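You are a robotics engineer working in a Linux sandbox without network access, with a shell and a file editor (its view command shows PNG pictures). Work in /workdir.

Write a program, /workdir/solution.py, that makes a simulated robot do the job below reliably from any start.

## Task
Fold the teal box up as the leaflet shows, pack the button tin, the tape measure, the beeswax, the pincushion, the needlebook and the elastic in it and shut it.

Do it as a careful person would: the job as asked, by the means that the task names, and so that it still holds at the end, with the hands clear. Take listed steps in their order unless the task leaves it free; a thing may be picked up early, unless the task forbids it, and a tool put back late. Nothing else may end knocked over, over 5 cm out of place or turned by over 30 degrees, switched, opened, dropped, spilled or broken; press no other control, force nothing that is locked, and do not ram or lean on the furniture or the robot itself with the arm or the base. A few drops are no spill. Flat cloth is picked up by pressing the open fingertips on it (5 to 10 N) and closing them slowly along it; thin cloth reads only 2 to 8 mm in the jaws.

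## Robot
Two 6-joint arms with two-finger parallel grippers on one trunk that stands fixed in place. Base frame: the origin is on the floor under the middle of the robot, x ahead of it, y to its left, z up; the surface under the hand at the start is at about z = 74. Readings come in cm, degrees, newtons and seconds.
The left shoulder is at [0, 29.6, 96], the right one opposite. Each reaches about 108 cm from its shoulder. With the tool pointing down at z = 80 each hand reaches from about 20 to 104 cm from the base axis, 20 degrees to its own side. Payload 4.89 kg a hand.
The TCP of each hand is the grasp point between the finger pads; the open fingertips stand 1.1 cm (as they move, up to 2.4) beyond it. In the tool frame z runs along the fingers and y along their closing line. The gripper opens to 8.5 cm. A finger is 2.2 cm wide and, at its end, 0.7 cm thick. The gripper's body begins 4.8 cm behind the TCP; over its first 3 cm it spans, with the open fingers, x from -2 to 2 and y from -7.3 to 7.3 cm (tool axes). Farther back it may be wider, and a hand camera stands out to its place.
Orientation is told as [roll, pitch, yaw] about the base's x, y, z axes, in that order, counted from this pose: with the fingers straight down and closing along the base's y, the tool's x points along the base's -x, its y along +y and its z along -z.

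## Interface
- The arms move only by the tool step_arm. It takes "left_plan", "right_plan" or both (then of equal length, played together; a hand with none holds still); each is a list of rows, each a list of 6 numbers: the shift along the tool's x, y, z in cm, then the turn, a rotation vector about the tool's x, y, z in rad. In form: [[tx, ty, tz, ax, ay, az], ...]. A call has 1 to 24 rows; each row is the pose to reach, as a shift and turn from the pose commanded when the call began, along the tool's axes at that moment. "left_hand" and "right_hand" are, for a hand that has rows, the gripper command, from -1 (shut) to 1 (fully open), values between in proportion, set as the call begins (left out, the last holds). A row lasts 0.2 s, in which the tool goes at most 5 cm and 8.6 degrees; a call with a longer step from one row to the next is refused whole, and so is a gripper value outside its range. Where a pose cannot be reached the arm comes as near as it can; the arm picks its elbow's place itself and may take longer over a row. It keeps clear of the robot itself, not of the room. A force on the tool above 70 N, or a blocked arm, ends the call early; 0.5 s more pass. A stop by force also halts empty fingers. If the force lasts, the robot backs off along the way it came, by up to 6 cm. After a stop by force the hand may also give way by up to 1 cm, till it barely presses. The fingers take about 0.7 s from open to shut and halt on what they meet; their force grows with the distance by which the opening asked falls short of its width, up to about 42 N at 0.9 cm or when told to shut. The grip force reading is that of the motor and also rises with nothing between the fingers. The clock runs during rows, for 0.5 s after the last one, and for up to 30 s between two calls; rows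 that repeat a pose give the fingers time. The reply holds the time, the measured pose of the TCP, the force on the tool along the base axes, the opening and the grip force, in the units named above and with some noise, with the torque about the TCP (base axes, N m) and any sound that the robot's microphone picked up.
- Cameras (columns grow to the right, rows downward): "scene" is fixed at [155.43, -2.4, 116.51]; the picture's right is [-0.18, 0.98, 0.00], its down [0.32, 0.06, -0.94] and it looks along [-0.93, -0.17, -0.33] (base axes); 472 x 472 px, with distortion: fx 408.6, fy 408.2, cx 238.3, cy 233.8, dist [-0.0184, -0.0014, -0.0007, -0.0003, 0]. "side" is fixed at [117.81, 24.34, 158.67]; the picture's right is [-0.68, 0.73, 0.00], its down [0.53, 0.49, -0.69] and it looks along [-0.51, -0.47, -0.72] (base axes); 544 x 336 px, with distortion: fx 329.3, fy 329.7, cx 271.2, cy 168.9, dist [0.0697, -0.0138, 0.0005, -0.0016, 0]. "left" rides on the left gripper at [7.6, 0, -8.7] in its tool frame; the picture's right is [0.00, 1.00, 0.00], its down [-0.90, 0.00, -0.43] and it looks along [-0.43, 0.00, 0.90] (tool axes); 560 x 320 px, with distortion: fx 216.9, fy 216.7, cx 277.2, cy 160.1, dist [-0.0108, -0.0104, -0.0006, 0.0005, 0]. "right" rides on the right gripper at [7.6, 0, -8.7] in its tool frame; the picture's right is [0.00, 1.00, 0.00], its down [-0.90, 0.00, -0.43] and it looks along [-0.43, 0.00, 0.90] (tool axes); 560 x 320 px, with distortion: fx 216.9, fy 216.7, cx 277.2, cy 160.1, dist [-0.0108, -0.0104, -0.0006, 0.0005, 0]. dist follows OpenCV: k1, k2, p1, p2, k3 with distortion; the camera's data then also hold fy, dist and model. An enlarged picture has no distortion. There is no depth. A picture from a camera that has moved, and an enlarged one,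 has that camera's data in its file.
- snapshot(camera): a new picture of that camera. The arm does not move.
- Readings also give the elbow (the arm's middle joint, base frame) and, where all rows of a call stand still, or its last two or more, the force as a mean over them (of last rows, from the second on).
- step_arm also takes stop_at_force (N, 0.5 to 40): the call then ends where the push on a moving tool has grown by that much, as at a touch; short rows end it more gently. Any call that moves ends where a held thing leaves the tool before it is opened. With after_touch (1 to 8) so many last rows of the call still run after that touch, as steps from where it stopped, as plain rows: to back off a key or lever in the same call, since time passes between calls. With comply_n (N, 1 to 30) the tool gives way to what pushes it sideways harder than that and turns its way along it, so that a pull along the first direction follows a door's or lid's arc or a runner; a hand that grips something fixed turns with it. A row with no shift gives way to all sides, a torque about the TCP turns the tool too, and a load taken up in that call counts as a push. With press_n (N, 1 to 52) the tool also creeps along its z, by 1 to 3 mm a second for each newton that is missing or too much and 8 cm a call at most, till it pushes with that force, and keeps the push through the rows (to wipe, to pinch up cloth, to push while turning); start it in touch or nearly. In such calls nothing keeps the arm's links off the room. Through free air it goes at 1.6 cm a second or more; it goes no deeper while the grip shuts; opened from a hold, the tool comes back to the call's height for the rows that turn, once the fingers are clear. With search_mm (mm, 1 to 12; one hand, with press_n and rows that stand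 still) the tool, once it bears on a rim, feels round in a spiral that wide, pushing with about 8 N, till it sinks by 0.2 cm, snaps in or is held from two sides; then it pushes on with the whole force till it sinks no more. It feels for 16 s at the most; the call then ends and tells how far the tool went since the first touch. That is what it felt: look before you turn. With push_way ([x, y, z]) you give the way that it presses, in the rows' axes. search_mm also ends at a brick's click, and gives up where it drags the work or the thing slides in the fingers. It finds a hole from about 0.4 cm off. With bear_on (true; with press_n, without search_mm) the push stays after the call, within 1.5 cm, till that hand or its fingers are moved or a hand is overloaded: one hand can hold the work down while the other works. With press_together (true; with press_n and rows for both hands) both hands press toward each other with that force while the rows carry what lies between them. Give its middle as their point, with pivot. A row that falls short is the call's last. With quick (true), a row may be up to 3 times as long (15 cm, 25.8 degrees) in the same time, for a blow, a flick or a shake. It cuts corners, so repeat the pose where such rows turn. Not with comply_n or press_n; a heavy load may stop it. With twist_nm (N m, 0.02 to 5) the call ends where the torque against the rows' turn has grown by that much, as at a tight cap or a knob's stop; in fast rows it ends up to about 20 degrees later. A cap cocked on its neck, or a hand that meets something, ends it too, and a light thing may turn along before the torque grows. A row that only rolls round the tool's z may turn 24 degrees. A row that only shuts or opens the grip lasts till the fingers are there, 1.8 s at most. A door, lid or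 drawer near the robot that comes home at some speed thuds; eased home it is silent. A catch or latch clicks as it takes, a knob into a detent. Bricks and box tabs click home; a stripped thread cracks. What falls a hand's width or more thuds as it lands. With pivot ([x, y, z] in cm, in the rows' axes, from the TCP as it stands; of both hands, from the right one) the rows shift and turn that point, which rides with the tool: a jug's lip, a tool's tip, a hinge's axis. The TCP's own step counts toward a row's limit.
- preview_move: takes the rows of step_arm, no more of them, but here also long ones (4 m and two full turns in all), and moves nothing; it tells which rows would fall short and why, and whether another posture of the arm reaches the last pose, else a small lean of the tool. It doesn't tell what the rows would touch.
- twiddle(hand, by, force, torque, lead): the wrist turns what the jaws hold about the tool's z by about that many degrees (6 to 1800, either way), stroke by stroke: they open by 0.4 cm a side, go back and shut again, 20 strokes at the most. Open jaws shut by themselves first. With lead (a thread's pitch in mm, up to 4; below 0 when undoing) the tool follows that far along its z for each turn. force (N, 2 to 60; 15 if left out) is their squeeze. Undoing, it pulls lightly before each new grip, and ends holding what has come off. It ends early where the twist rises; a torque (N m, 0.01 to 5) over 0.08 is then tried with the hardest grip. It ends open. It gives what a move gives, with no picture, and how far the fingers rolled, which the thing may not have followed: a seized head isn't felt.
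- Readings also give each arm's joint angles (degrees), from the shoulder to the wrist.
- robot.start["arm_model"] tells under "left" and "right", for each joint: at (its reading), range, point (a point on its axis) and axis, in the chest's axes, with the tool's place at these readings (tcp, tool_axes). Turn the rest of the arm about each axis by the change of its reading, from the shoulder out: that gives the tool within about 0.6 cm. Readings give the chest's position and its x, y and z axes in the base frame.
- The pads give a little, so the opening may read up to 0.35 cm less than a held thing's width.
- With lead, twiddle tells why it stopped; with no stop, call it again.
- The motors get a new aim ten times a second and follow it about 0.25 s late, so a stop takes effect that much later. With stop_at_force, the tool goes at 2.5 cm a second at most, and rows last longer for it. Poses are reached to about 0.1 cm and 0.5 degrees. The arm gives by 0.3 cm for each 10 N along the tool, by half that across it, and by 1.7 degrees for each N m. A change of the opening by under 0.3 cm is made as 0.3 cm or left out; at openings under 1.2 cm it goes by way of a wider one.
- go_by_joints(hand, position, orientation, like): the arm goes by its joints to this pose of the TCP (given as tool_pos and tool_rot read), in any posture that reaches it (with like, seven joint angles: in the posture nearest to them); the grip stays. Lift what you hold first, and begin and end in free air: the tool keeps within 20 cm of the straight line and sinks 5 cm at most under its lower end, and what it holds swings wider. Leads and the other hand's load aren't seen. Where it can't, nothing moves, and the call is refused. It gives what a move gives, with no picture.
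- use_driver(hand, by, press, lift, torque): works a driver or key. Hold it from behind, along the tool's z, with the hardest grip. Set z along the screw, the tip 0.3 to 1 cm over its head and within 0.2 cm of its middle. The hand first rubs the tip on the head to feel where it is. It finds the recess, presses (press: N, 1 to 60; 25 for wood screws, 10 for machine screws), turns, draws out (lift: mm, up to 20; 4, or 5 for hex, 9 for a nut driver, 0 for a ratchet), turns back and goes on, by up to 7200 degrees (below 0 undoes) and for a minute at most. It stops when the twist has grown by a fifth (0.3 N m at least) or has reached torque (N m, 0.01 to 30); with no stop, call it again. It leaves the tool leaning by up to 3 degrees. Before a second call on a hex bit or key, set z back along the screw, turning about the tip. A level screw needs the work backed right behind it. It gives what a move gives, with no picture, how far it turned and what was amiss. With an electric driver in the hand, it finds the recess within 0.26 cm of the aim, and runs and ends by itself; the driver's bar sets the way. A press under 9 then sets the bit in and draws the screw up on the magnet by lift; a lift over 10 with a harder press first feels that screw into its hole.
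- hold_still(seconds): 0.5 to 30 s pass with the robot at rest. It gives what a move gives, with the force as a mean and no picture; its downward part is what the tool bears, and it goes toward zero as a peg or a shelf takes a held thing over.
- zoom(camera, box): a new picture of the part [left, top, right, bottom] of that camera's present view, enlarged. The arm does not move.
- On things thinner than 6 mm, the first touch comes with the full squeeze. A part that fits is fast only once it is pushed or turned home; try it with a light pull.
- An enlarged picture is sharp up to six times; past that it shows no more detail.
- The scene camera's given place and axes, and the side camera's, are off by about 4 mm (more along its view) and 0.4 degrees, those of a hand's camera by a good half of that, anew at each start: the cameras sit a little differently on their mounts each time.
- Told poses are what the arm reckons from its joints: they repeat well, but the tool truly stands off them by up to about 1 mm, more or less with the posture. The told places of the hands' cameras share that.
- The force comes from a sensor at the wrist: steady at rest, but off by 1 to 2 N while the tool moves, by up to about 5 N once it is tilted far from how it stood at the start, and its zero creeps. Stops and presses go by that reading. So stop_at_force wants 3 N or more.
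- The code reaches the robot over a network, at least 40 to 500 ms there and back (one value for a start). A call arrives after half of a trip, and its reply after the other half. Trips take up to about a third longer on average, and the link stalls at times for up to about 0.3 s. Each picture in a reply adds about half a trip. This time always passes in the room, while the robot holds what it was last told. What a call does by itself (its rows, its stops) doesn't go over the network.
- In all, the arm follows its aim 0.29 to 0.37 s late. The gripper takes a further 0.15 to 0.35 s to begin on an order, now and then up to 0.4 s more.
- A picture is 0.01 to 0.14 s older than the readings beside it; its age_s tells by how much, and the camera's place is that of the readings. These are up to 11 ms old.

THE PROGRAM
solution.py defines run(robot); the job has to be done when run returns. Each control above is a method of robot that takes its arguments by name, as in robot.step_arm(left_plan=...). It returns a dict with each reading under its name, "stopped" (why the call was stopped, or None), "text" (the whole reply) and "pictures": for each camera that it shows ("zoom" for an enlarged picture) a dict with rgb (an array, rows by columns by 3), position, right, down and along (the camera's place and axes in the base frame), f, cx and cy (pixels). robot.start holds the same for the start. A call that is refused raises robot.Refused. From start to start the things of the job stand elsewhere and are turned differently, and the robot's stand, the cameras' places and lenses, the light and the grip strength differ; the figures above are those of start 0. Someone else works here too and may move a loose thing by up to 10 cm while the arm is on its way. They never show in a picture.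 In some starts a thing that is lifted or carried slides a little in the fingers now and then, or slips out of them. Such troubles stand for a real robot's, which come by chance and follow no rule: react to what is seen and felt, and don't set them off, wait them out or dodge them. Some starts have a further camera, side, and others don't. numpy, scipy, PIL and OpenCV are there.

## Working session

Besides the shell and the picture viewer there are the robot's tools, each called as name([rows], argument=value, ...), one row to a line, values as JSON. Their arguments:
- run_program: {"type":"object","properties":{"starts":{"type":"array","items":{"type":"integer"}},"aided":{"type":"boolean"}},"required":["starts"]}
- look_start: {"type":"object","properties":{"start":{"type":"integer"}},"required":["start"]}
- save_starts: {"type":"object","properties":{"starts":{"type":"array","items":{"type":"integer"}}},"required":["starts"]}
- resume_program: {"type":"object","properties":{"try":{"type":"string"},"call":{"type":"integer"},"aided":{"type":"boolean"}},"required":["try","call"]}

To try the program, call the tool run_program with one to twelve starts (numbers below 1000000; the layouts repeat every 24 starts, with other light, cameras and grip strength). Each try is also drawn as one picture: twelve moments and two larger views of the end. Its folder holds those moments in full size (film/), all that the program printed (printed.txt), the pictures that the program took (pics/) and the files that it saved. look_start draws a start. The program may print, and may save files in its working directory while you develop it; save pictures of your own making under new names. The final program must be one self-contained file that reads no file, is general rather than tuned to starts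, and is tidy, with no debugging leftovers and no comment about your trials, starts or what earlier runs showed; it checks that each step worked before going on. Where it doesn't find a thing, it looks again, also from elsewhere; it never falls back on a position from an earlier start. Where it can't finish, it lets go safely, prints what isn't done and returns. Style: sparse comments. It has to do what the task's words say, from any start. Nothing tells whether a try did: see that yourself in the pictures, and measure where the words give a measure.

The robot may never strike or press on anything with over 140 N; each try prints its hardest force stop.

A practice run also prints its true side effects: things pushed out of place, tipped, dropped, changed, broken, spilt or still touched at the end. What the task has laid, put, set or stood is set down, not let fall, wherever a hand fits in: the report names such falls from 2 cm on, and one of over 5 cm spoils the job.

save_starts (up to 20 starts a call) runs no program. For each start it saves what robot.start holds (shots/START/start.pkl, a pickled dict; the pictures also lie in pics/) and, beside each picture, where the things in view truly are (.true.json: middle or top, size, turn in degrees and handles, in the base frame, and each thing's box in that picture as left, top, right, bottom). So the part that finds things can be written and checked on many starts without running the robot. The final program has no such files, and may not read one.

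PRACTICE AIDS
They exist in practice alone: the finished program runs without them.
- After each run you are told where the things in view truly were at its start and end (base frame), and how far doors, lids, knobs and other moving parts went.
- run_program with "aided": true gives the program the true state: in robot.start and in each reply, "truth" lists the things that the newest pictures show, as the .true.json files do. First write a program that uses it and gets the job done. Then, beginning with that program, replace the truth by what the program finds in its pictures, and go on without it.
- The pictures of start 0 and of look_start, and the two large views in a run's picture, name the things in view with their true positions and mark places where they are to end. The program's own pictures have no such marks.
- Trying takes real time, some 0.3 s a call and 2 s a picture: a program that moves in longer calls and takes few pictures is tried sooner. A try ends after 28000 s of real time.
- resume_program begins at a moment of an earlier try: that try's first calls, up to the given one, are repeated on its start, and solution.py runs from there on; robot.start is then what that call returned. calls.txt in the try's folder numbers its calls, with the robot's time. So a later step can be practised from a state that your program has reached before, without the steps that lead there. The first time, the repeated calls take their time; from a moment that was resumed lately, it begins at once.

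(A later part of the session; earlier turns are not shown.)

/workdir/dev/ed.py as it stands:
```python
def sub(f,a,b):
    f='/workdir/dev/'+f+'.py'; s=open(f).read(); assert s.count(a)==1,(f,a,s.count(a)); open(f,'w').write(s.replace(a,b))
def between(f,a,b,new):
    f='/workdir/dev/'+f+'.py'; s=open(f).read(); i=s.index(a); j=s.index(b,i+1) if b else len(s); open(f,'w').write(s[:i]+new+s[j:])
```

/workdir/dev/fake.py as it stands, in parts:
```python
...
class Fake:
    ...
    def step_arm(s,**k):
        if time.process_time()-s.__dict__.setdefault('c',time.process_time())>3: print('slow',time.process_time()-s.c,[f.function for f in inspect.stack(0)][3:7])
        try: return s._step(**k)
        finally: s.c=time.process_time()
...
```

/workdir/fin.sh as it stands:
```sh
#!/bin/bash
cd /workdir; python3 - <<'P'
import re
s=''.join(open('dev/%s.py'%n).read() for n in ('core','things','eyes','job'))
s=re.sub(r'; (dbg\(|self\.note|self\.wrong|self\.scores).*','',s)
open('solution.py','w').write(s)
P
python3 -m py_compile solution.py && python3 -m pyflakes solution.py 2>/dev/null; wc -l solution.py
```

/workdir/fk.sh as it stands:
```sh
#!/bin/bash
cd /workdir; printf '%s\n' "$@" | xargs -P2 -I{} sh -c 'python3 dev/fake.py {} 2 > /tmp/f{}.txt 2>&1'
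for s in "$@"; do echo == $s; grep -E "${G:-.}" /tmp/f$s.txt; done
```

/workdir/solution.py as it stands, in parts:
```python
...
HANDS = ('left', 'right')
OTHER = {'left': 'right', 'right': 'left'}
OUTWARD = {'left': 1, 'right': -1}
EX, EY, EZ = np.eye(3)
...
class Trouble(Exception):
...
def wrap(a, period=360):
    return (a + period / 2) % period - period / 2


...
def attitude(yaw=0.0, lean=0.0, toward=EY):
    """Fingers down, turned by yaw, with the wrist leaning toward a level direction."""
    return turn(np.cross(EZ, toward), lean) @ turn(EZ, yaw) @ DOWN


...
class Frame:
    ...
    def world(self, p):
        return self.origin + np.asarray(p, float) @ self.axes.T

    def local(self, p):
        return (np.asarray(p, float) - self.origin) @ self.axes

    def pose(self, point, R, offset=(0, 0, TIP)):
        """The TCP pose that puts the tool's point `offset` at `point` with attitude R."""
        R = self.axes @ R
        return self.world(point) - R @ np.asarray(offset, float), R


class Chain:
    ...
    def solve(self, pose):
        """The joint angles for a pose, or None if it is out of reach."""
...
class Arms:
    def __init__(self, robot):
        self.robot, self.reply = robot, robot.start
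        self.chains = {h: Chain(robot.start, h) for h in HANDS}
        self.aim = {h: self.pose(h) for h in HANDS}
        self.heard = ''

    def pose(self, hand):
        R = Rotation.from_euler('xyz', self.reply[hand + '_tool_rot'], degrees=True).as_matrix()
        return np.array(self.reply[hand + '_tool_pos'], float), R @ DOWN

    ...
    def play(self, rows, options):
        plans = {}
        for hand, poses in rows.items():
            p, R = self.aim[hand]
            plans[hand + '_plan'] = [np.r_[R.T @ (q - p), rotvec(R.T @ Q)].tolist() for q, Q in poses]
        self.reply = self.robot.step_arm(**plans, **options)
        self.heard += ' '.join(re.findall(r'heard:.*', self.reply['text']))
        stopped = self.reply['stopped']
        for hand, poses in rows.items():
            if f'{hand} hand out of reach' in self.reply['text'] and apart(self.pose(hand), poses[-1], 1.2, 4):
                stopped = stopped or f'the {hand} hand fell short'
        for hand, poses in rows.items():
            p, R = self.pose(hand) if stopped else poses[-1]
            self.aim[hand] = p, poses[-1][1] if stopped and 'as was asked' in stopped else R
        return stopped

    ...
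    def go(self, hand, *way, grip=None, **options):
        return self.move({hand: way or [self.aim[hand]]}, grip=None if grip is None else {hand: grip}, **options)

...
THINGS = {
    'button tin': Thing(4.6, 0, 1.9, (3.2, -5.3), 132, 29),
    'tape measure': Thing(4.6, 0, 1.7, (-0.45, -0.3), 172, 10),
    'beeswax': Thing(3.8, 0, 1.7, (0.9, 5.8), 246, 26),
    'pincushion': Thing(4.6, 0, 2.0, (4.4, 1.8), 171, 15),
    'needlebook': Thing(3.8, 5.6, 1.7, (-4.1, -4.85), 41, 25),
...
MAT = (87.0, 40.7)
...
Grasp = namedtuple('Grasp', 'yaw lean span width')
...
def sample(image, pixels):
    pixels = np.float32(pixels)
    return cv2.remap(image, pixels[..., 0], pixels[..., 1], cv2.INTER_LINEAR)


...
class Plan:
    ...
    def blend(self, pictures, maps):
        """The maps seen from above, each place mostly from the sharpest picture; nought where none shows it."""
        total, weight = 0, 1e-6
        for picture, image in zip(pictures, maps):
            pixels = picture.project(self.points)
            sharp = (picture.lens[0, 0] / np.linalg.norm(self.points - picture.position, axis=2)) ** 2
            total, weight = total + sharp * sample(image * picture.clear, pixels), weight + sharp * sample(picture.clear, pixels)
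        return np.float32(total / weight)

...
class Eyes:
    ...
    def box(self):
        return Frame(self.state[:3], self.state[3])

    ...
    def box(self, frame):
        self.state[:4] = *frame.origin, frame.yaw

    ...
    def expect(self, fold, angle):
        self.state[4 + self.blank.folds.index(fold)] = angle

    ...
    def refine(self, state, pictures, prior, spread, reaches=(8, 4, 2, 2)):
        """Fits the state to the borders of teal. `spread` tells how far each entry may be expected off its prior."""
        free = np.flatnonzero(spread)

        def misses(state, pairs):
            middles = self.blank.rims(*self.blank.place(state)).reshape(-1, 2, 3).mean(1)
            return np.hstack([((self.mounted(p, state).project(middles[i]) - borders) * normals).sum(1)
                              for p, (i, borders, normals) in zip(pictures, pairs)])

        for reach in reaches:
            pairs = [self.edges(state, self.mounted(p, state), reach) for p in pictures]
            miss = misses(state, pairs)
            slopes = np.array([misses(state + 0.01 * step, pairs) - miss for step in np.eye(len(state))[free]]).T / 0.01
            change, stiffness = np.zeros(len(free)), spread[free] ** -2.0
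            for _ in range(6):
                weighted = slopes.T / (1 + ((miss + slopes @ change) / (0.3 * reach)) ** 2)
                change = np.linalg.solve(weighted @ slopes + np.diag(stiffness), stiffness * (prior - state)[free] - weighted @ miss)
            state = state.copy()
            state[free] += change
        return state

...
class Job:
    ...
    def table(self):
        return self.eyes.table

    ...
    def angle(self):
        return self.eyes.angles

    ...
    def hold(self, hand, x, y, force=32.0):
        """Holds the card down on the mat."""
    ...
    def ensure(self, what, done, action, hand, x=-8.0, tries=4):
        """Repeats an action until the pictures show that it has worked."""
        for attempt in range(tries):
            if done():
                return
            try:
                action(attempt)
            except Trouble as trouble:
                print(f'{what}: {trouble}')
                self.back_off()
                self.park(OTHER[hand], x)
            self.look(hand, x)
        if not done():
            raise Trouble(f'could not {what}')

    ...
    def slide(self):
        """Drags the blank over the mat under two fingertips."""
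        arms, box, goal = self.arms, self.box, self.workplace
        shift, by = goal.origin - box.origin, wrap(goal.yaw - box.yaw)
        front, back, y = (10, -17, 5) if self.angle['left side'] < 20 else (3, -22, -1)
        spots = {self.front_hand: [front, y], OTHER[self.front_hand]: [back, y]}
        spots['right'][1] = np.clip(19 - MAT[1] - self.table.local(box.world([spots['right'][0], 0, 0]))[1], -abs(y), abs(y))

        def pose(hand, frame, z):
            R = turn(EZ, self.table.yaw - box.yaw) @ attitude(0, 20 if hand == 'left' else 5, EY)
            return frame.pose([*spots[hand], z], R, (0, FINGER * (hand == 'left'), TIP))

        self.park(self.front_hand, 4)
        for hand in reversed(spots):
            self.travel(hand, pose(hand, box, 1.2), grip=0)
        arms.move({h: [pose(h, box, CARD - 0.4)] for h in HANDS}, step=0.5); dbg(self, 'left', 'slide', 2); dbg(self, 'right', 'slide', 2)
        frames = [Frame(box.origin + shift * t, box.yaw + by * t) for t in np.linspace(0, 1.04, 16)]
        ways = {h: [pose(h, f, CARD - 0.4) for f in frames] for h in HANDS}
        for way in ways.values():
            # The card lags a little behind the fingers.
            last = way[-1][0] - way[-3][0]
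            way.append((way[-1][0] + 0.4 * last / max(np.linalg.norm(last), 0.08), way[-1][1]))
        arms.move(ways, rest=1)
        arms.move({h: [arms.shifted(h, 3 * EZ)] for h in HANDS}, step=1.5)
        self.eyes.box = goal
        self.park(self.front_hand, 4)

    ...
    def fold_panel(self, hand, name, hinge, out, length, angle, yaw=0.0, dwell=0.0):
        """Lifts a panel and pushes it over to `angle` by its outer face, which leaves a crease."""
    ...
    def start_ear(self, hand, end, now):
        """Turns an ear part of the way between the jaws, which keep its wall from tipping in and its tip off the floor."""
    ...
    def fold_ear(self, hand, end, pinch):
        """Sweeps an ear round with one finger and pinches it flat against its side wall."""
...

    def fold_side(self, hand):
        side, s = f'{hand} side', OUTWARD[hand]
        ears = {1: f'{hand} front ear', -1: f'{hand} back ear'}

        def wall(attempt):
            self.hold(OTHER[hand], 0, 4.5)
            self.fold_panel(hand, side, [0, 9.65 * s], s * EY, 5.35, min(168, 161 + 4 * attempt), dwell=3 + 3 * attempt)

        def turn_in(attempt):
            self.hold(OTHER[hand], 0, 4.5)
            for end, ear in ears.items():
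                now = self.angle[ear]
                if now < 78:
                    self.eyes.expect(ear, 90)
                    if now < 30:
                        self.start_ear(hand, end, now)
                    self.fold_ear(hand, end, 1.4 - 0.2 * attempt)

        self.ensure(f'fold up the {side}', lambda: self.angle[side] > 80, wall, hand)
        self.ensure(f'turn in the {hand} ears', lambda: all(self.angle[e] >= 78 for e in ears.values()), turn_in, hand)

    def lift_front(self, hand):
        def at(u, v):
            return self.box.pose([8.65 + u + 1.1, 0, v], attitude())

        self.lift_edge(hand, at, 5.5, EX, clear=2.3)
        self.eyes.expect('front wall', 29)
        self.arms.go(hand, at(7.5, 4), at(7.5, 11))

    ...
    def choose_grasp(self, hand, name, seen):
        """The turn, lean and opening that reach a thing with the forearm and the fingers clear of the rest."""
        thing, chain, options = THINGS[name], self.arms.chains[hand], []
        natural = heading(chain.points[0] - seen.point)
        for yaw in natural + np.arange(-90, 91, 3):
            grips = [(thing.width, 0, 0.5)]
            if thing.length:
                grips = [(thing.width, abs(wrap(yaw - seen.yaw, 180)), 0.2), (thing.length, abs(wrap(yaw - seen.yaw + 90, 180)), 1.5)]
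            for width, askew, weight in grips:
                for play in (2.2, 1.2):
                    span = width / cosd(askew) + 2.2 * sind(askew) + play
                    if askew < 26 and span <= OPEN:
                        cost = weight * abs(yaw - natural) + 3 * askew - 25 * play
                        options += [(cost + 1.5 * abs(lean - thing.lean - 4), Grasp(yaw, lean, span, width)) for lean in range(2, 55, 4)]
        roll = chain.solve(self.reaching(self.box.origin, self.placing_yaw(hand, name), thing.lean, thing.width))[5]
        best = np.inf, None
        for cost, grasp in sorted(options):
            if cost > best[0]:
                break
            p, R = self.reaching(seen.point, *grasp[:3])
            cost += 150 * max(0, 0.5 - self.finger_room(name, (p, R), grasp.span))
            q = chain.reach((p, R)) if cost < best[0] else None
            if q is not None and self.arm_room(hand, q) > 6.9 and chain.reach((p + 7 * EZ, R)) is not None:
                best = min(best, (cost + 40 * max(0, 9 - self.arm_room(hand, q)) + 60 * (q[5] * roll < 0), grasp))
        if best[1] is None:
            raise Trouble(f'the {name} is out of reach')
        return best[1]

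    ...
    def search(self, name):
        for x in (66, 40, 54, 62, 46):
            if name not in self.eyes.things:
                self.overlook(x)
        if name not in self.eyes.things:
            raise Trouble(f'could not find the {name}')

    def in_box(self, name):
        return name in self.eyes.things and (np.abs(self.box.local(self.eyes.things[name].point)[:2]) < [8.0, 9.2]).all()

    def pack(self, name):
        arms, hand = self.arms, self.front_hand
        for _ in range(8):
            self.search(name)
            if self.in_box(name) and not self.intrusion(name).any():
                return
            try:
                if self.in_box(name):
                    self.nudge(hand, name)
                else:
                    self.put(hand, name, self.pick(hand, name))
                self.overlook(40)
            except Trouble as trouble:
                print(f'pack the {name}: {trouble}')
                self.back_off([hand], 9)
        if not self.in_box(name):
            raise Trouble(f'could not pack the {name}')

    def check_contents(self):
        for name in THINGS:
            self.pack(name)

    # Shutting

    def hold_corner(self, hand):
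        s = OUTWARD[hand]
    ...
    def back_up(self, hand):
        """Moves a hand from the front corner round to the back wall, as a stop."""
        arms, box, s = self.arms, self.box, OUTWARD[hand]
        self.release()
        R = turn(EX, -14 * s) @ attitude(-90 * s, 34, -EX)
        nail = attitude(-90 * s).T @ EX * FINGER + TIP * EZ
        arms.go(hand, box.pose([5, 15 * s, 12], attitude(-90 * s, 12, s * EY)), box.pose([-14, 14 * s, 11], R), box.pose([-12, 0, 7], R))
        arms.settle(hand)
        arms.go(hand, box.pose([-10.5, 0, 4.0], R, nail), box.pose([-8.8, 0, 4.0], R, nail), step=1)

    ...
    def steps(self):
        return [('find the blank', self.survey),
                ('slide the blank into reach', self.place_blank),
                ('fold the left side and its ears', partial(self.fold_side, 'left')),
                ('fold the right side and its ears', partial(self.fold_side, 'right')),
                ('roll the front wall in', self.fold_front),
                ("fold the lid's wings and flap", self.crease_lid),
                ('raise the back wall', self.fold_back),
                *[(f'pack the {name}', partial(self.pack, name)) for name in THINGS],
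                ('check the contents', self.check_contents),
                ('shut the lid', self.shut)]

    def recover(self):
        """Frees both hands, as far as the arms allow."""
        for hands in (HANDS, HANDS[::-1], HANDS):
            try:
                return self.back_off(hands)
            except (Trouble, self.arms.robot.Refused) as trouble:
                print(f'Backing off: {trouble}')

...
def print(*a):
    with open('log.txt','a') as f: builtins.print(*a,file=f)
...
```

View /workdir/dev/l1.png

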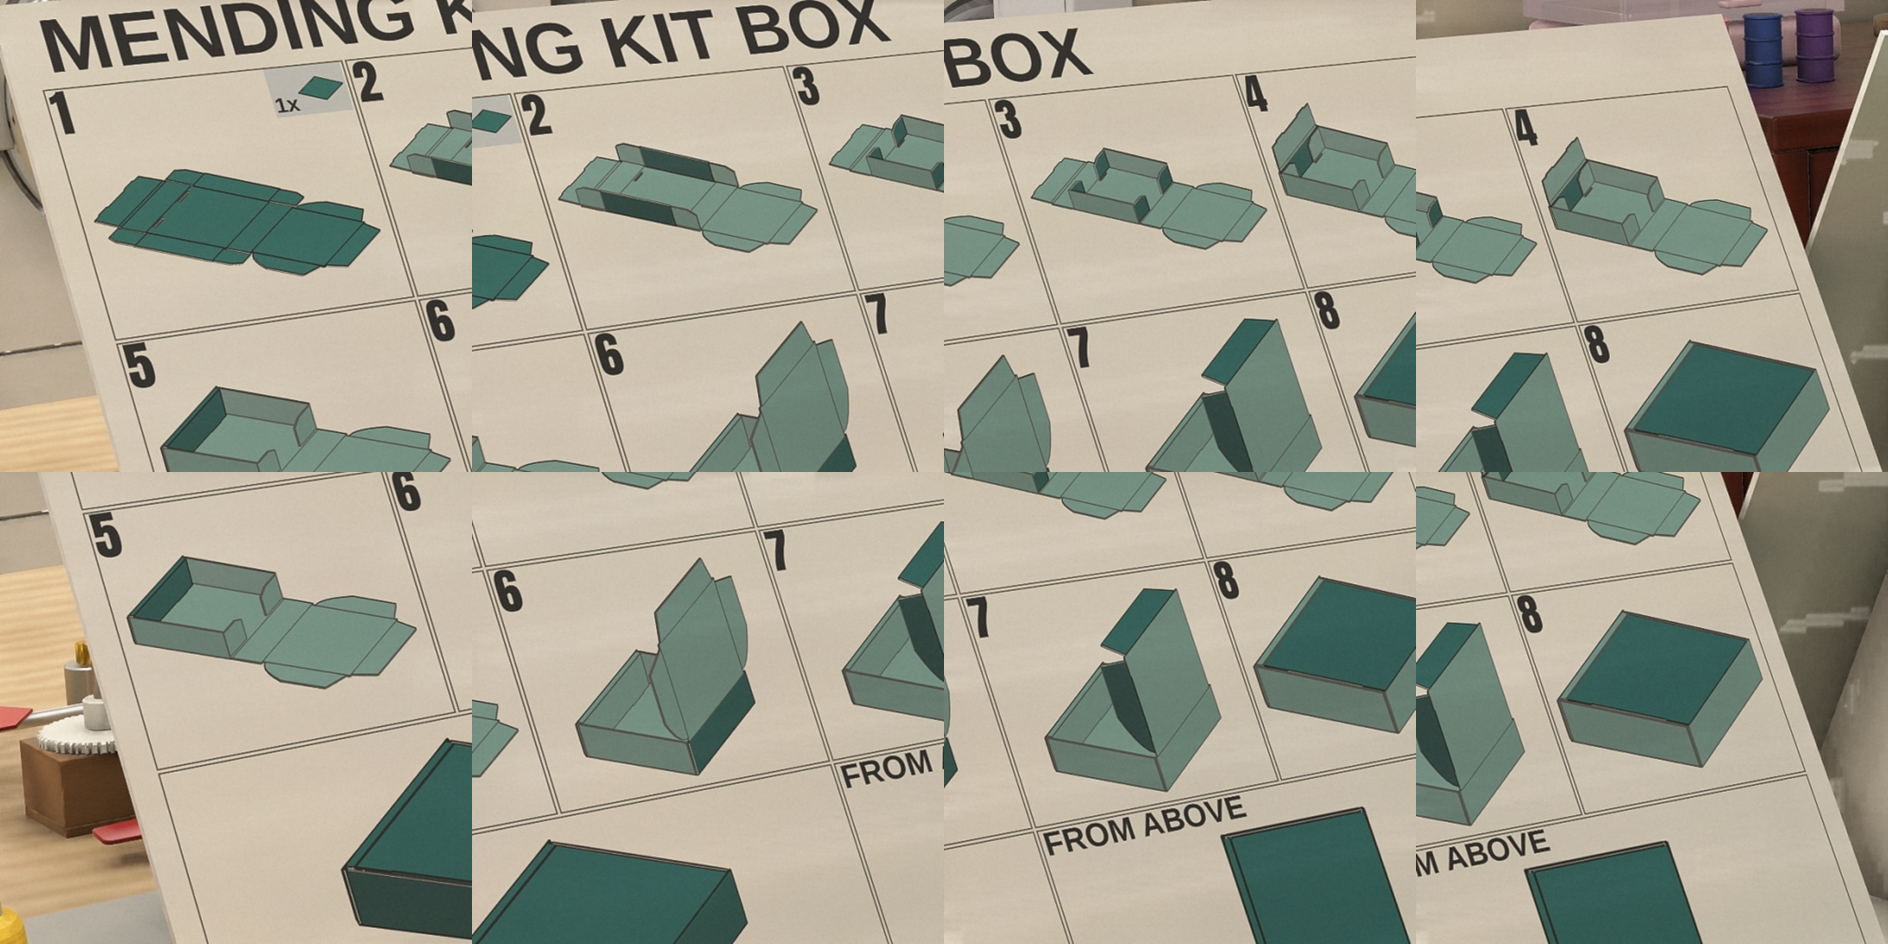

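View /workdir/runs/057_start12/film.png

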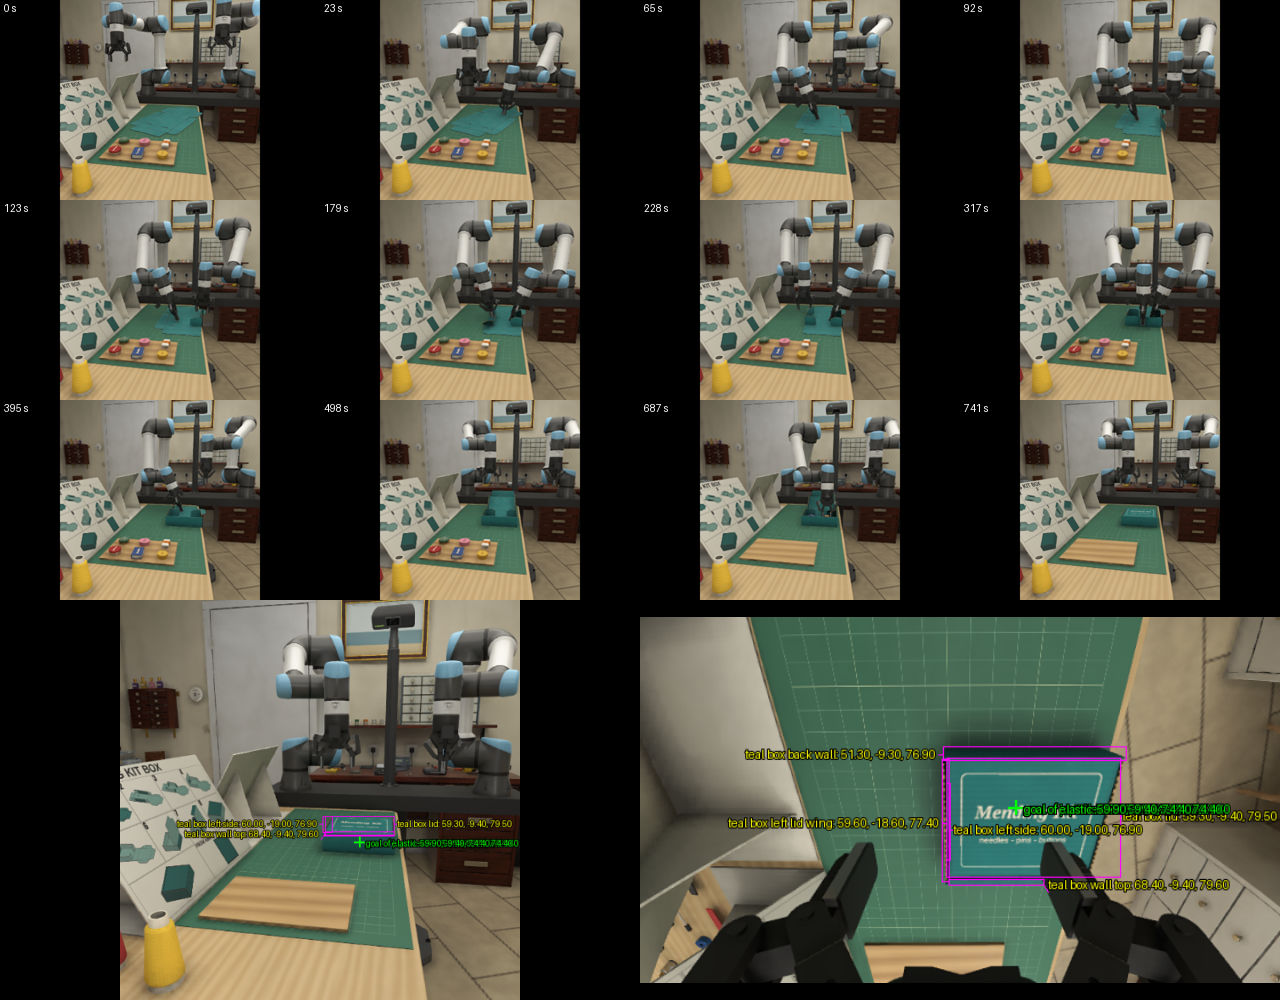

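```bash
cd /workdir && for d in runs/057_start{6,12,15,65}; do grep -h 'gripped' $d/log.txt | sed 's/.*gf \([0-9]*\).* w \([0-9.]*\).*/\1N:\2/' | tr '\n' ' '; echo; done; grep -n -B3 -A6 'pack the' runs/048_start7/log.txt | cut -c1-150 | head -30; for d in runs/057_start{6,15,65}; do grep -h '^[0-9]* t[0-9]* ' $d/log.txt | cut -c1-100 | sed -n '2,6p'; done; grep -h 'left the tool' runs/05[67]_*/log.txt | awk '$2>215' | wc -l
```

```text
20N:4.59 19N:4.55 21N:3.81 19N:4.59 32N:3.85 20N:2.92 
16N:4.56 16N:4.56 16N:3.76 16N:4.6 21N:3.88 16N:2.96 
21N:4.55 22N:4.48 26N:3.76 25N:4.61 26N:3.89 25N:2.95 
19N:4.52 19N:4.49 19N:3.81 20N:4.56 18N:5.59 16N:2.96 
41-270 things  ta94 pi93
42-272 r gripped gf 17 [ 32.6 -17.1   1.2] F [ 1. -0.  0.] w 4.56 H0
43- ! 274 stopped in row 5 (right hand): the held thing left the tool']
44:pack the tape measure: stopped in row 5 (right hand): the held thing left the tool; the commanded pose is now the measured one
45-278 things  ta96 be69[0.7 0.2 0. ] ne95[ 0.7 -0.2 -1. ] el86
46-280 things  ta97 pi89 el89
47-282 r ground 74.18 yaw -181 lean 18 span 6.8 [ 24.8 -12.3  -0.2] F [ 1. -1.  2.] w 6.8 H0
48-283 things  ta97
49-285 r gripped gf 18 [ 24.7 -12.4   0.4] F [ 1. -0.  1.] w 4.56 H0
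50-287 r above [-0.7 -0.4  6.9] F [1. 0. 1.] w 4.56 H0
34 t61  0.00 [38.9 -8.4] 0.5  
49 t98  0.04 [38.8 -8.2] 1.3 P=89(86) ERR [-0.2   0.47] 0.8
69 t152  0.00 [39.  -8.5] 0.4 P=85 PF=94 PB=90 
86 t191  0.00 [38.8 -8.6] 0.3  
96 t221  0.02 [38.9 -8.4] 0.5 N=94 
34 t71  0.00 [39.  -8.5] -0.5  
48 t111  0.03 [39.  -8.4] 0.1 P=90 ERR [-0.11  0.38] 0.8
69 t173  0.00 [39.1 -8.5] -0.4 PF=88(92) PB=93 
85 t219  0.02 [38.9 -8.7] -0.9 P=86 N=92 
105 t281  0.00 [38.9 -8.7] -0.9 NF=91 NB=91 
35 t65  0.00 [ 36.5 -12.3] -3.6  
44 t82  0.00 [ 36.3 -11.7] -1.4  
58 t118  0.01 [ 36.4 -11.9] -1.3 P=87 
78 t171  0.00 [ 36.5 -11.8] -1.6 PF=91 PB=88 
95 t212  0.02 [ 36.1 -12.1] -2.5 PF=96(90) N=90(85) ERR [-0.13 -0.31] -0.7
2
```

```bash
cd /workdir && grep 'left the tool' runs/05[67]_*/log.txt | awk '$3>215' | cut -c1-150; for d in runs/05[67]_*; do echo $(basename $d | cut -c5-) $(grep -h '^[0-9]* t[0-9]* ' $d/log.txt | sed 's/ERR.*//; s/.*\] *[-0-9.]* *//; s/([-0-9]*)//g; s/=[-0-9]*//g; s/ *$//; s/ /,/g; s/^$/./' | head -19); done
```

```text
runs/056_start4/log.txt: ! 274 stopped in row 7 (right hand): the held thing left the tool']
runs/056_start4/log.txt:pack the pincushion: stopped in row 7 (right hand): the held thing left the tool; the commanded pose is now the measured one
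start17 . . P P PF,PB P,PF,N N,NF,NB WT FW,PF FW,WT,IW,P WT WT,N,NW PW FL . BW,PW BW . .
start4 . . P PF,PB PB,N N,NF,NB WT,PF FW FW,WT,IW,N P NW PW FL . BW,NW PW BW . .
start41 . . . P PF,PB N,NB NF,NB WT FW FW,WT,IW,N WT,IW NW PW FL IW IW,BW,PW IW IW IW
start5 . P PF,PB N NF,NB WT FW,P FW,WT,IW,P,PF IW,PF IW,PF,NF . NW PW FL . BW,FL,PW,NW . . .
start8 . . P PF,PB N NF,NB WT FW FW,WT,IW,P . NW PW FL . BW,FL,NW . PW . .
start9 . P P P,PF,PB N NF,NB WT FW,PF FW,IW . NF,NW PW FL . BW,FL,NW . . . .
start11 P P P PF,PB P,PF,PB,N PF,NF,NB WT FW FW,WT,IW,P . NW PW FL . BW,NW . . PW .
start113 . . . P P PF,PB P,PF,N NF,NB WT,PF,N FW FW,WT,IW,P N . NW PW FL . BW,PW BW
start12 . . P PF,PB N NF,NB WT,PF FW FW,IW,P . NF,NW PW FL . BW,NW . . BW .
start15 . . P PF,PB P,N NF,NB WT,PF,N FW FW,WT,IW,P,N . . . NW PW FL,PW . BW,NW . BW,PW
start16 . . P P,PF,PB N NF,NB WT FW FW,WT,IW P PF,NF,NW PW FL . BW,PW,NW . . . .
start18 . . P PF,PB N NF,NB WT,PF FW,WT,P FW,WT,IW,P,PF WT,PF WT,PF,NF,NW PW FL,PW . BW,FL,NW . . . .
start19 . . P PF,PB N NF,NB WT FW FW,IW . P,NF,NW PW FL . BW,NW . . . .
start20 . . P PF,PB N NF,NB WT FW,PF,NF FW,WT,IW . NW PW FL . BW,NW . . . .
start6 . . P P,PF,PB . N NF,NB WT,N FW FW,IW,P WT,IW,P P,PF,NF NW PW FL IW,PW IW,BW,NW IW IW,PW
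start65 . . . P PF,PB PF,N PF,NF,NB WT FW,N FW,WT,IW,P,N WT WT,IW . NW PW FL IW IW,BW,PW IW
```

```bash
cd /workdir && python3 - <<'P'
import sys; sys.path.insert(0,'dev')
from ed import *
between('job',"    def fold_side(self, hand):","    def lift_front(",'''    def fold_side(self, hand):
        side, s = f'{hand} side', OUTWARD[hand]

        def wall(attempt):
            self.hold(OTHER[hand], 0, 4.5)
            self.fold_panel(hand, side, [0, 9.65 * s], s * EY, 5.35, min(168, 161 + 4 * attempt), dwell=3 + 3 * attempt)

        self.ensure(f'fold up the {side}', lambda: self.angle[side] > 80, wall, hand)

    def fold_ears(self, hand):
        ears = {1: f'{hand} front ear', -1: f'{hand} back ear'}

        def turn_in(attempt):
            self.hold(OTHER[hand], 0, 4.5)
            for end, ear in ears.items():
                now = self.angle[ear]
                if now < 78:
                    self.eyes.expect(ear, 90)
                    if now < 30:
                        self.start_ear(hand, end, now)
                    self.fold_ear(hand, end, max(0.9, 1.4 - 0.2 * attempt))

        self.ensure(f'turn in the {hand} ears', lambda: all(self.angle[e] >= 78 for e in ears.values()), turn_in, hand)

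''')
sub('job',"""                ('fold the left side and its ears', partial(self.fold_side, 'left')),
                ('fold the right side and its ears', partial(self.fold_side, 'right')),
""","""                *[(f'fold up the {hand} side', partial(self.fold_side, hand)) for hand in HANDS],
                *[(f'turn in the {hand} ears', partial(self.fold_ears, hand)) for hand in HANDS[::-1]],
""")
sub('core',"""        self.reply = self.robot.step_arm(**plans, **options)
        self.heard += ' '.join(re.findall(r'heard:.*', self.reply['text']))
""","""        try:
            self.reply = self.robot.step_arm(**plans, **options)
        except self.robot.Refused as refusal:
            raise Trouble(refusal) from None
""")
sub('core',"        self.heard = ''\n","")
sub('job',"""            except (Trouble, self.arms.robot.Refused) as trouble:
                print(f'Backing""","""            except Trouble as trouble:
                print(f'Backing""")
sub('job',"except (Trouble, self.arms.robot.Refused) as trouble:","except Exception as trouble:")
sub('job',"""        if name not in self.eyes.things:
            raise Trouble(f'could not find the {name}')
""","""        return name in self.eyes.things
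""")
sub('job',"""            self.search(name)
            if self.in_box(name) and""","""            if not self.search(name):
                raise Trouble(f'could not find the {name}')
            if self.in_box(name) and""")
sub('job',"""        for name in THINGS:
            self.pack(name)
""","""        for name in THINGS:
            if self.search(name):
                self.pack(name)
            else:
                print(f'The {name} went into the box but is now hidden.')
""")
P
grep -n "heard" dev/*.py | grep -v old | head; G='TROUBLE|Trying|Not|NOREACH|\.\.15[6-9]|\.\.16|unreachable [1-9]|leaflet (-|0|1\.)|arms (-|0|1\.)|beam (-|0|1\.)|time|Error' ./fk.sh 17 5 0 1; ./fin.sh; awk 'length>130' solution.py | wc -l; grep -n '#' solution.py | cut -c1-150
```

```text
== 17
time 630 calls 239
== 5
time 621 calls 238
== 0
time 621 calls 238
== 1
time 622 calls 238
1477 solution.py
5
199:                # Card that slides between the fingers counts as a lost hold; the way goes on.
280:# The box's shape
371:# Pictures
523:    # The mat and the flat blank
556:    # Fitting the card's shape to a picture
663:    # The things
728:    # Moving about
830:    # Placing the blank
868:        # The blank is worked along the mat's free side, as near as leaves the arms room behind the lid and beside it.
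892:            # The card lags a little behind the fingers.
913:    # Folding
923:            # Tilted, so that only one of the two fingertips meets the mat.
1015:            # The finger rises as it goes, which carries the ear's tip over the slots in the floor.
1084:            # The tabs drag on the floor: pulling out and up works them toward their slots.
1170:            # The corner that is held while the lid is shut has to stand on the mat, and clear of the leaflets.
1177:    # Packing
1349:    # Shutting
1386:            # Only the fingertip goes behind the lid at first, so that the flap stays out of the fingers' links.
1389:            # A left hand keeps to the left, from under the right arm's elbow.
```

```bash
cd /workdir && python3 - <<'P'
import sys; sys.path.insert(0,'dev')
from ed import *
sub('job',"""                grips = [(thing.width, abs(wrap(yaw - seen.yaw, 180)), 0.2), (thing.length, abs(wrap(yaw - seen.yaw + 90, 180)), 1.5)]
""","""                askew = abs(wrap(yaw - seen.yaw, 180))
                grips = [(thing.width, askew, 0.2), (thing.length, 90 - askew, 1.5)]
""")
sub('job',"""                        options += [(cost + 1.5 * abs(lean - thing.lean - 4), Grasp(yaw, lean, span, width)) for lean in range(2, 55, 4)]
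""","""                        options += [(cost + 1.5 * abs(lean - thing.lean - 4), Grasp(yaw, lean, span, width))
                                    for lean in range(2, 55, 4)]
""")
sub('job',"""        arms.go(hand, box.pose([5, 15 * s, 12], attitude(-90 * s, 12, s * EY)), box.pose([-14, 14 * s, 11], R), box.pose([-12, 0, 7], R))
""","""        arms.go(hand, box.pose([5, 15 * s, 12], attitude(-90 * s, 12, s * EY)), box.pose([-14, 14 * s, 11], R),
                box.pose([-12, 0, 7], R))
""")
sub('job',"""        spots['right'][1] = np.clip(19 - MAT[1] - self.table.local(box.world([spots['right'][0], 0, 0]))[1], -abs(y), abs(y))
""","""        from_leaflets = MAT[1] + self.table.local(box.world([spots['right'][0], 0, 0]))[1]
        spots['right'][1] = np.clip(19 - from_leaflets, -abs(y), abs(y))
""")
sub('eyes',"""            total, weight = total + sharp * sample(image * picture.clear, pixels), weight + sharp * sample(picture.clear, pixels)
""","""            total += sharp * sample(image * picture.clear, pixels)
            weight += sharp * sample(picture.clear, pixels)
""")
sub('eyes',"""                change = np.linalg.solve(weighted @ slopes + np.diag(stiffness), stiffness * (prior - state)[free] - weighted @ miss)
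""","""                pull = stiffness * (prior - state)[free] - weighted @ miss
                change = np.linalg.solve(weighted @ slopes + np.diag(stiffness), pull)
""")
P
G='TROUBLE|Trying|Not|time|Error' ./fk.sh 17 5; ./fin.sh; awk 'length>126' solution.py | cut -c1-140; grep -n 'dbg\|open(\|truth\|pickle' solution.py
```

```text
== 17
time 630 calls 239
== 5
time 621 calls 238
1483 solution.py
        panels[side] = Panel('floor', (0, 9.65 * s), s * EY, [(8.33, 9.65 * s), (8.33, 15 * s), (-8.33, 15 * s), (-8.33, 9.65 * s)])
        back = [at(shift + (length + r) * cosd(a), v + length * sind(a)) for a, r in ((52, -0.2), (44, 0), (36, 0.4), (30, 1.6))]
        if seen is None or np.linalg.norm((seen.point - before.point)[:2]) > slack or abs(wrap(seen.yaw - before.yaw, 180)) > 12:
```

run_program(starts=[2417,2400,2401,2402,2403,2407,2410,2413,2414,2421,2422,2423])

```text
start 2417: the program ran to its end; ended at 774 s after 344 calls; force stops 0; side effects: none; picture: runs/058_start2417/film.png
truly, at the start (base frame, cm): teal box middle [60.7, 26.5, 74.3], turned 103.0 degrees; button tin middle [101.1, 43.1, 75.9], turned -135.0 degrees; teal box inside top [60.5, 26.5, 74.4], turned 103.0 degrees; tape measure middle [88.4, 43.1, 75.8], turned -135.0 degrees; beeswax middle [88.4, 55.9, 75.8], turned -135.0 degrees; pincushion middle [94.8, 36.8, 75.9], turned -135.0 degrees; needlebook middle [94.8, 49.5, 75.8], turned -131.0 degrees; elastic middle [82.0, 49.5, 75.8], turned -138.0 degrees; helicopter leaflet middle [75.6, -7.7, 87.3], turned 45.0 degrees; teal box left back ear middle [52.6, 12.0, 74.3], turned to 0.0 degrees (shut 90.0, open 0.0); teal box left side middle [63.5, 14.5, 74.3], turned to -0.0 degrees (shut 90.0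, open 0.0); teal box left lid wing middle [41.4, 10.4, 74.3], turned to 0.0 degrees (shut 90.0, open 0.0); teal box right back ear middle [46.9, 35.9, 74.3], turned to 0.0 degrees (shut 90.0, open 0.0); teal box right side middle [57.9, 38.5, 74.3], turned to 0.0 degrees (shut 90.0, open 0.0); teal box back wall middle [49.7, 23.9, 74.3], turned to -0.0 degrees (shut 90.0, open 0.0); teal box left front ear middle [74.5, 17.1, 74.3], turned to -0.0 degrees (shut 90.0, open 0.0)
truly, at the end (base frame, cm): teal box middle [52.1, 28.6, 74.3], turned 134.0 degrees; button tin middle [50.8, 35.1, 75.4], turned -59.0 degrees; teal box inside top [52.0, 28.5, 74.4], turned 134.0 degrees; tape measure middle [51.9, 28.7, 75.3], turned -102.0 degrees; beeswax middle [57.1, 25.1, 75.3], turned -166.0 degrees; pincushion middle [56.9, 30.7, 75.4], turned -93.0 degrees; needlebook middle [45.6, 29.1, 75.3], turned 93.0 degrees; elastic middle [51.8, 22.8, 75.3], turned -139.0 degrees; teal box right back ear middle [41.4, 27.6, 76.9], turned to 89.5 degrees (shut 90.0, open 0.0); teal box lid middle [51.6, 28.1, 79.4], turned to 93.3 degrees (shut 90.0, open 0.0); teal box right lid wing middle [45.4, 34.9, 77.4], turned to 90.1 degrees (shut 90.0, open 0.0); teal box back wall middle [45.9, 22.5, 76.9], turned to 87.7 degrees (shut 90.0, open 0.0); teal box right side middle [45.4, 35.5, 76.9], turned to 89.4 degrees (shut 90.0, open 0.0); teal box left back ear middle [50.9, 17.9, 76.9], turned to 89.5 degrees (shut 90.0, open 0.0); teal box left lid wing middle [58.1, 21.8, 77.4], turned to 95.0 degrees (shut 90.0, open 0.0); teal box left side middle [58.9, 21.7, 76.9], turned to 89.4 degrees (shut 90.0, open 0.0)
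truly, parts that move: teal box left back ear turns from 90 (shut) to 0 (open) degrees: 0 at the start, -55.9 to 168 on the way, 89.5 at the end; teal box left side turns from 90 (shut) to 0 (open) degrees: -0 at the start, -0 to 154.2 on the way, 89.4 at the end; teal box left lid wing turns from 90 (shut) to 0 (open) degrees: 0 at the start, 0 to 166.7 on the way, 95 at the end; teal box right back ear turns from 90 (shut) to 0 (open) degrees: 0 at the start, -50.9 to 168.8 on the way, 89.5 at the end; teal box right side turns from 90 (shut) to 0 (open) degrees: 0 at the start, -0.1 to 152.7 on the way, 89.4 at the end; teal box back wall turns from 90 (shut) to 0 (open) degrees: -0 at the start, -0 to 90.5 on the way, 87.7 at the end; teal box left front ear turns from 90 (shut) to 0 (open) degrees: -0 at the start, -55.9 to 169 on the way, 89.6 at the end; teal box right lid wing turns from 90 (shut) to 0 (open) degrees: 0 at the start, 0 to 165.4 on the way, 90.1 at the end
The box is folded, packed and shut.

start 2400: the program ran to its end; ended at 932 s after 350 calls; force stops 0; side effects: none; picture: runs/058_start2400/film.png
truly, at the start (base frame, cm): teal box middle [63.5, -22.9, 74.4], turned 101.0 degrees; button tin middle [102.0, -31.0, 75.9], turned -180.0 degrees; teal box inside top [63.3, -22.9, 74.5], turned 101.0 degrees; tape measure middle [93.0, -22.0, 75.8], turned -180.0 degrees; beeswax middle [102.0, -13.0, 75.8], turned -180.0 degrees; pincushion middle [93.0, -31.0, 75.9], turned -180.0 degrees; needlebook middle [102.0, -22.0, 75.8], turned -176.0 degrees; elastic middle [93.0, -13.0, 75.8], turned 177.0 degrees; helicopter leaflet middle [48.0, -48.9, 87.3], turned 0.0 degrees; teal box left lid wing middle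 [43.5, -38.2, 74.4], turned to 0.0 degrees (shut 90.0, open 0.0); teal box left back ear middle [54.7, -37.1, 74.4], turned to 0.0 degrees (shut 90.0, open 0.0); teal box lid middle [41.7, -27.1, 74.4], turned to 0.0 degrees (shut 90.0, open 0.0); teal box back wall middle [52.3, -25.0, 74.4], turned to 0.0 degrees (shut 90.0, open 0.0); teal box lid flap middle [31.6, -29.0, 74.4], turned to -0.0 degrees (shut 90.0, open 0.0); teal box left side middle [65.8, -35.0, 74.4], turned to 0.0 degrees (shut 90.0, open 0.0); lower rotor middle [62.5, -62.3, 74.7], turned 0.0 degrees
truly, at the end (base frame, cm): teal box middle [60.2, -9.5, 74.3], turned 91.0 degrees; button tin middle [63.7, -14.6, 75.4], turned -171.0 degrees; teal box inside top [60.0, -9.5, 74.4], turned 91.0 degrees; tape measure middle [60.2, -9.9, 75.3], turned 175.0 degrees; beeswax middle [61.2, -3.4, 75.3], turned -131.0 degrees; pincushion middle [64.6, -7.5, 75.4], turned -127.0 degrees; needlebook middle [56.2, -14.3, 75.3], turned 43.0 degrees; elastic middle [55.8, -5.7, 75.3], turned -178.0 degrees; teal box left back ear middle [51.9, -16.3, 76.9], turned to 89.5 degrees (shut 90.0, open 0.0); teal box lid middle [59.5, -9.5, 79.4], turned to 93.4 degrees (shut 90.0, open 0.0); teal box left lid wing middle [59.9, -18.7, 77.3], turned to 89.9 degrees (shut 90.0, open 0.0); teal box back wall middle [51.4, -9.6, 76.9], turned to 87.7 degrees (shut 90.0, open 0.0); teal box left side middle [60.3, -19.1, 76.9], turned to 90.6 degrees (shut 90.0, open 0.0); teal box right back ear middle [51.7, -2.9, 76.9], turned to 89.5 degrees (shut 90.0, open 0.0); teal box wall top middle [68.5, -9.4, 79.5], turned to 94.8 degrees (shut 90.0, open 0.0); teal box left front ear middle [68.6, -16.1, 76.9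], turned to 89.6 degrees (shut 90.0, open 0.0)
truly, parts that move: teal box left lid wing turns from 90 (shut) to 0 (open) degrees: 0 at the start, 0 to 170.5 on the way, 89.9 at the end; teal box left back ear turns from 90 (shut) to 0 (open) degrees: 0 at the start, -62.5 to 166.8 on the way, 89.5 at the end; teal box lid turns from 90 (shut) to 0 (open) degrees: 0 at the start, -0.7 to 93.4 on the way, 93.4 at the end; teal box back wall turns from 90 (shut) to 0 (open) degrees: 0 at the start, -0.2 to 90.5 on the way, 87.7 at the end; teal box lid flap turns from 90 (shut) to 0 (open) degrees: -0 at the start, -0 to 103.4 on the way, 86.3 at the end; teal box left side turns from 90 (shut) to 0 (open) degrees: 0 at the start, 0 to 156.1 on the way, 90.6 at the end; teal box right side turns from 90 (shut) to 0 (open) degrees: 0.1 at the start, -0.6 to 152.5 on the way, 90.3 at the end; teal box right back ear turns from 90 (shut) to 0 (open) degrees: 0 at the start, -50 to 166.9 on the way, 89.5 at the end
pack the button tin: it is not where it was
The box is folded, packed and shut.

start 2401: the program ran to its end; ended at 832 s after 364 calls; force stops 0; side effects: none; picture: runs/058_start2401/film.png
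truly, at the start (base frame, cm): teal box middle [59.8, -15.9, 74.3], turned 123.0 degrees; button tin middle [107.0, -31.0, 75.9], turned -180.0 degrees; teal box inside top [59.6, -16.0, 74.5], turned 123.0 degrees; tape measure middle [98.0, -22.0, 75.8], turned -180.0 degrees; beeswax middle [107.0, -13.0, 75.8], turned -180.0 degrees; pincushion middle [98.0, -31.0, 75.9], turned -180.0 degrees; needlebook middle [107.0, -22.0, 75.8], turned -176.0 degrees; elastic middle [98.0, -13.0, 75.8], turned 177.0 degrees; helicopter leaflet middle [53.0, -48.9, 87.3], turned 0.0 degrees; teal box right front ear middle [62.5, 0.6, 74.3], turned to 0.0 degrees (shut 90.0, open 0.0); teal box right side middle [53.1, -5.6, 74.3], turned to 0.0 degrees (shut 90.0, open 0.0); teal box left lid wing middle [47.1, -37.6, 74.4], turned to 0.1 degrees (shut 90.0, open 0.0); teal box left back ear middle [57.1, -32.3, 74.4], turned to 0.0 degrees (shut 90.0, open 0.0); teal box lid middle [41.3, -28.0, 74.4], turned to 0.0 degrees (shut 90.0, open 0.0); teal box back wall middle [50.3, -22.1, 74.4], turned to 0.1 degrees (shut 90.0, open 0.0); teal box lid flap middle [32.6, -33.6, 74.4], turned to -0.0 degrees (shut 90.0, open 0.0)
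truly, at the end (base frame, cm): teal box middle [62.2, -9.4, 74.3], turned 90.0 degrees; button tin middle [65.2, -14.6, 75.4], turned 167.0 degrees; teal box inside top [62.0, -9.4, 74.4], turned 90.0 degrees; tape measure middle [61.9, -9.6, 75.3], turned 174.0 degrees; beeswax middle [63.1, -3.4, 75.3], turned -130.0 degrees; pincushion middle [66.5, -7.3, 75.4], turned -137.0 degrees; needlebook middle [58.0, -14.1, 75.3], turned 41.0 degrees; elastic middle [57.7, -5.5, 75.3], turned -177.0 degrees; teal box left back ear middle [53.9, -16.2, 76.9], turned to 89.5 degrees (shut 90.0, open 0.0); teal box lid middle [61.5, -9.4, 79.5], turned to 93.1 degrees (shut 90.0, open 0.0); teal box left lid wing middle [61.8, -18.6, 77.4], turned to 90.2 degrees (shut 90.0, open 0.0); teal box back wall middle [53.4, -9.5, 76.9], turned to 87.7 degrees (shut 90.0, open 0.0); teal box left side middle [62.2, -19.1, 76.9], turned to 90.5 degrees (shut 90.0, open 0.0); teal box right back ear middle [53.8, -2.8, 76.9], turned to 89.5 degrees (shut 90.0, open 0.0); teal box wall top middle [70.5, -9.4, 79.5], turned to 94.8 degrees (shut 90.0, open 0.0); teal box left front ear middle [70.6, -16.1, 76.9], turned to 89.6 degrees (shut 90.0, open 0.0)
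truly, parts that move: teal box right front ear turns from 90 (shut) to 0 (open) degrees: 0 at the start, -49.6 to 165.9 on the way, 89.6 at the end; teal box right side turns from 90 (shut) to 0 (open) degrees: 0 at the start, -1.5 to 152.4 on the way, 90.1 at the end; teal box left lid wing turns from 90 (shut) to 0 (open) degrees: 0.1 at the start, 0.1 to 165.6 on the way, 90.2 at the end; teal box left back ear turns from 90 (shut) to 0 (open) degrees: 0 at the start, -61.7 to 167.3 on the way, 89.5 at the end; teal box lid turns from 90 (shut) to 0 (open) degrees: 0 at the start, -0.7 to 93.1 on the way, 93.1 at the end; teal box back wall turns from 90 (shut) to 0 (open) degrees: 0.1 at the start, -0.1 to 90.5 on the way, 87.7 at the end; teal box lid flap turns from 90 (shut) to 0 (open) degrees: -0 at the start, -0 to 109 on the way, 86.7 at the end; teal box right back ear turns from 90 (shut) to 0 (open) degrees: 0 at the start, -49.6 to 167.3 on the way, 89.5 at the end
The box is folded, packed and shut.

start 2402: the program ran to its end; ended at 847 s after 338 calls; force stops 0; side effects: none; picture: runs/058_start2402/film.png
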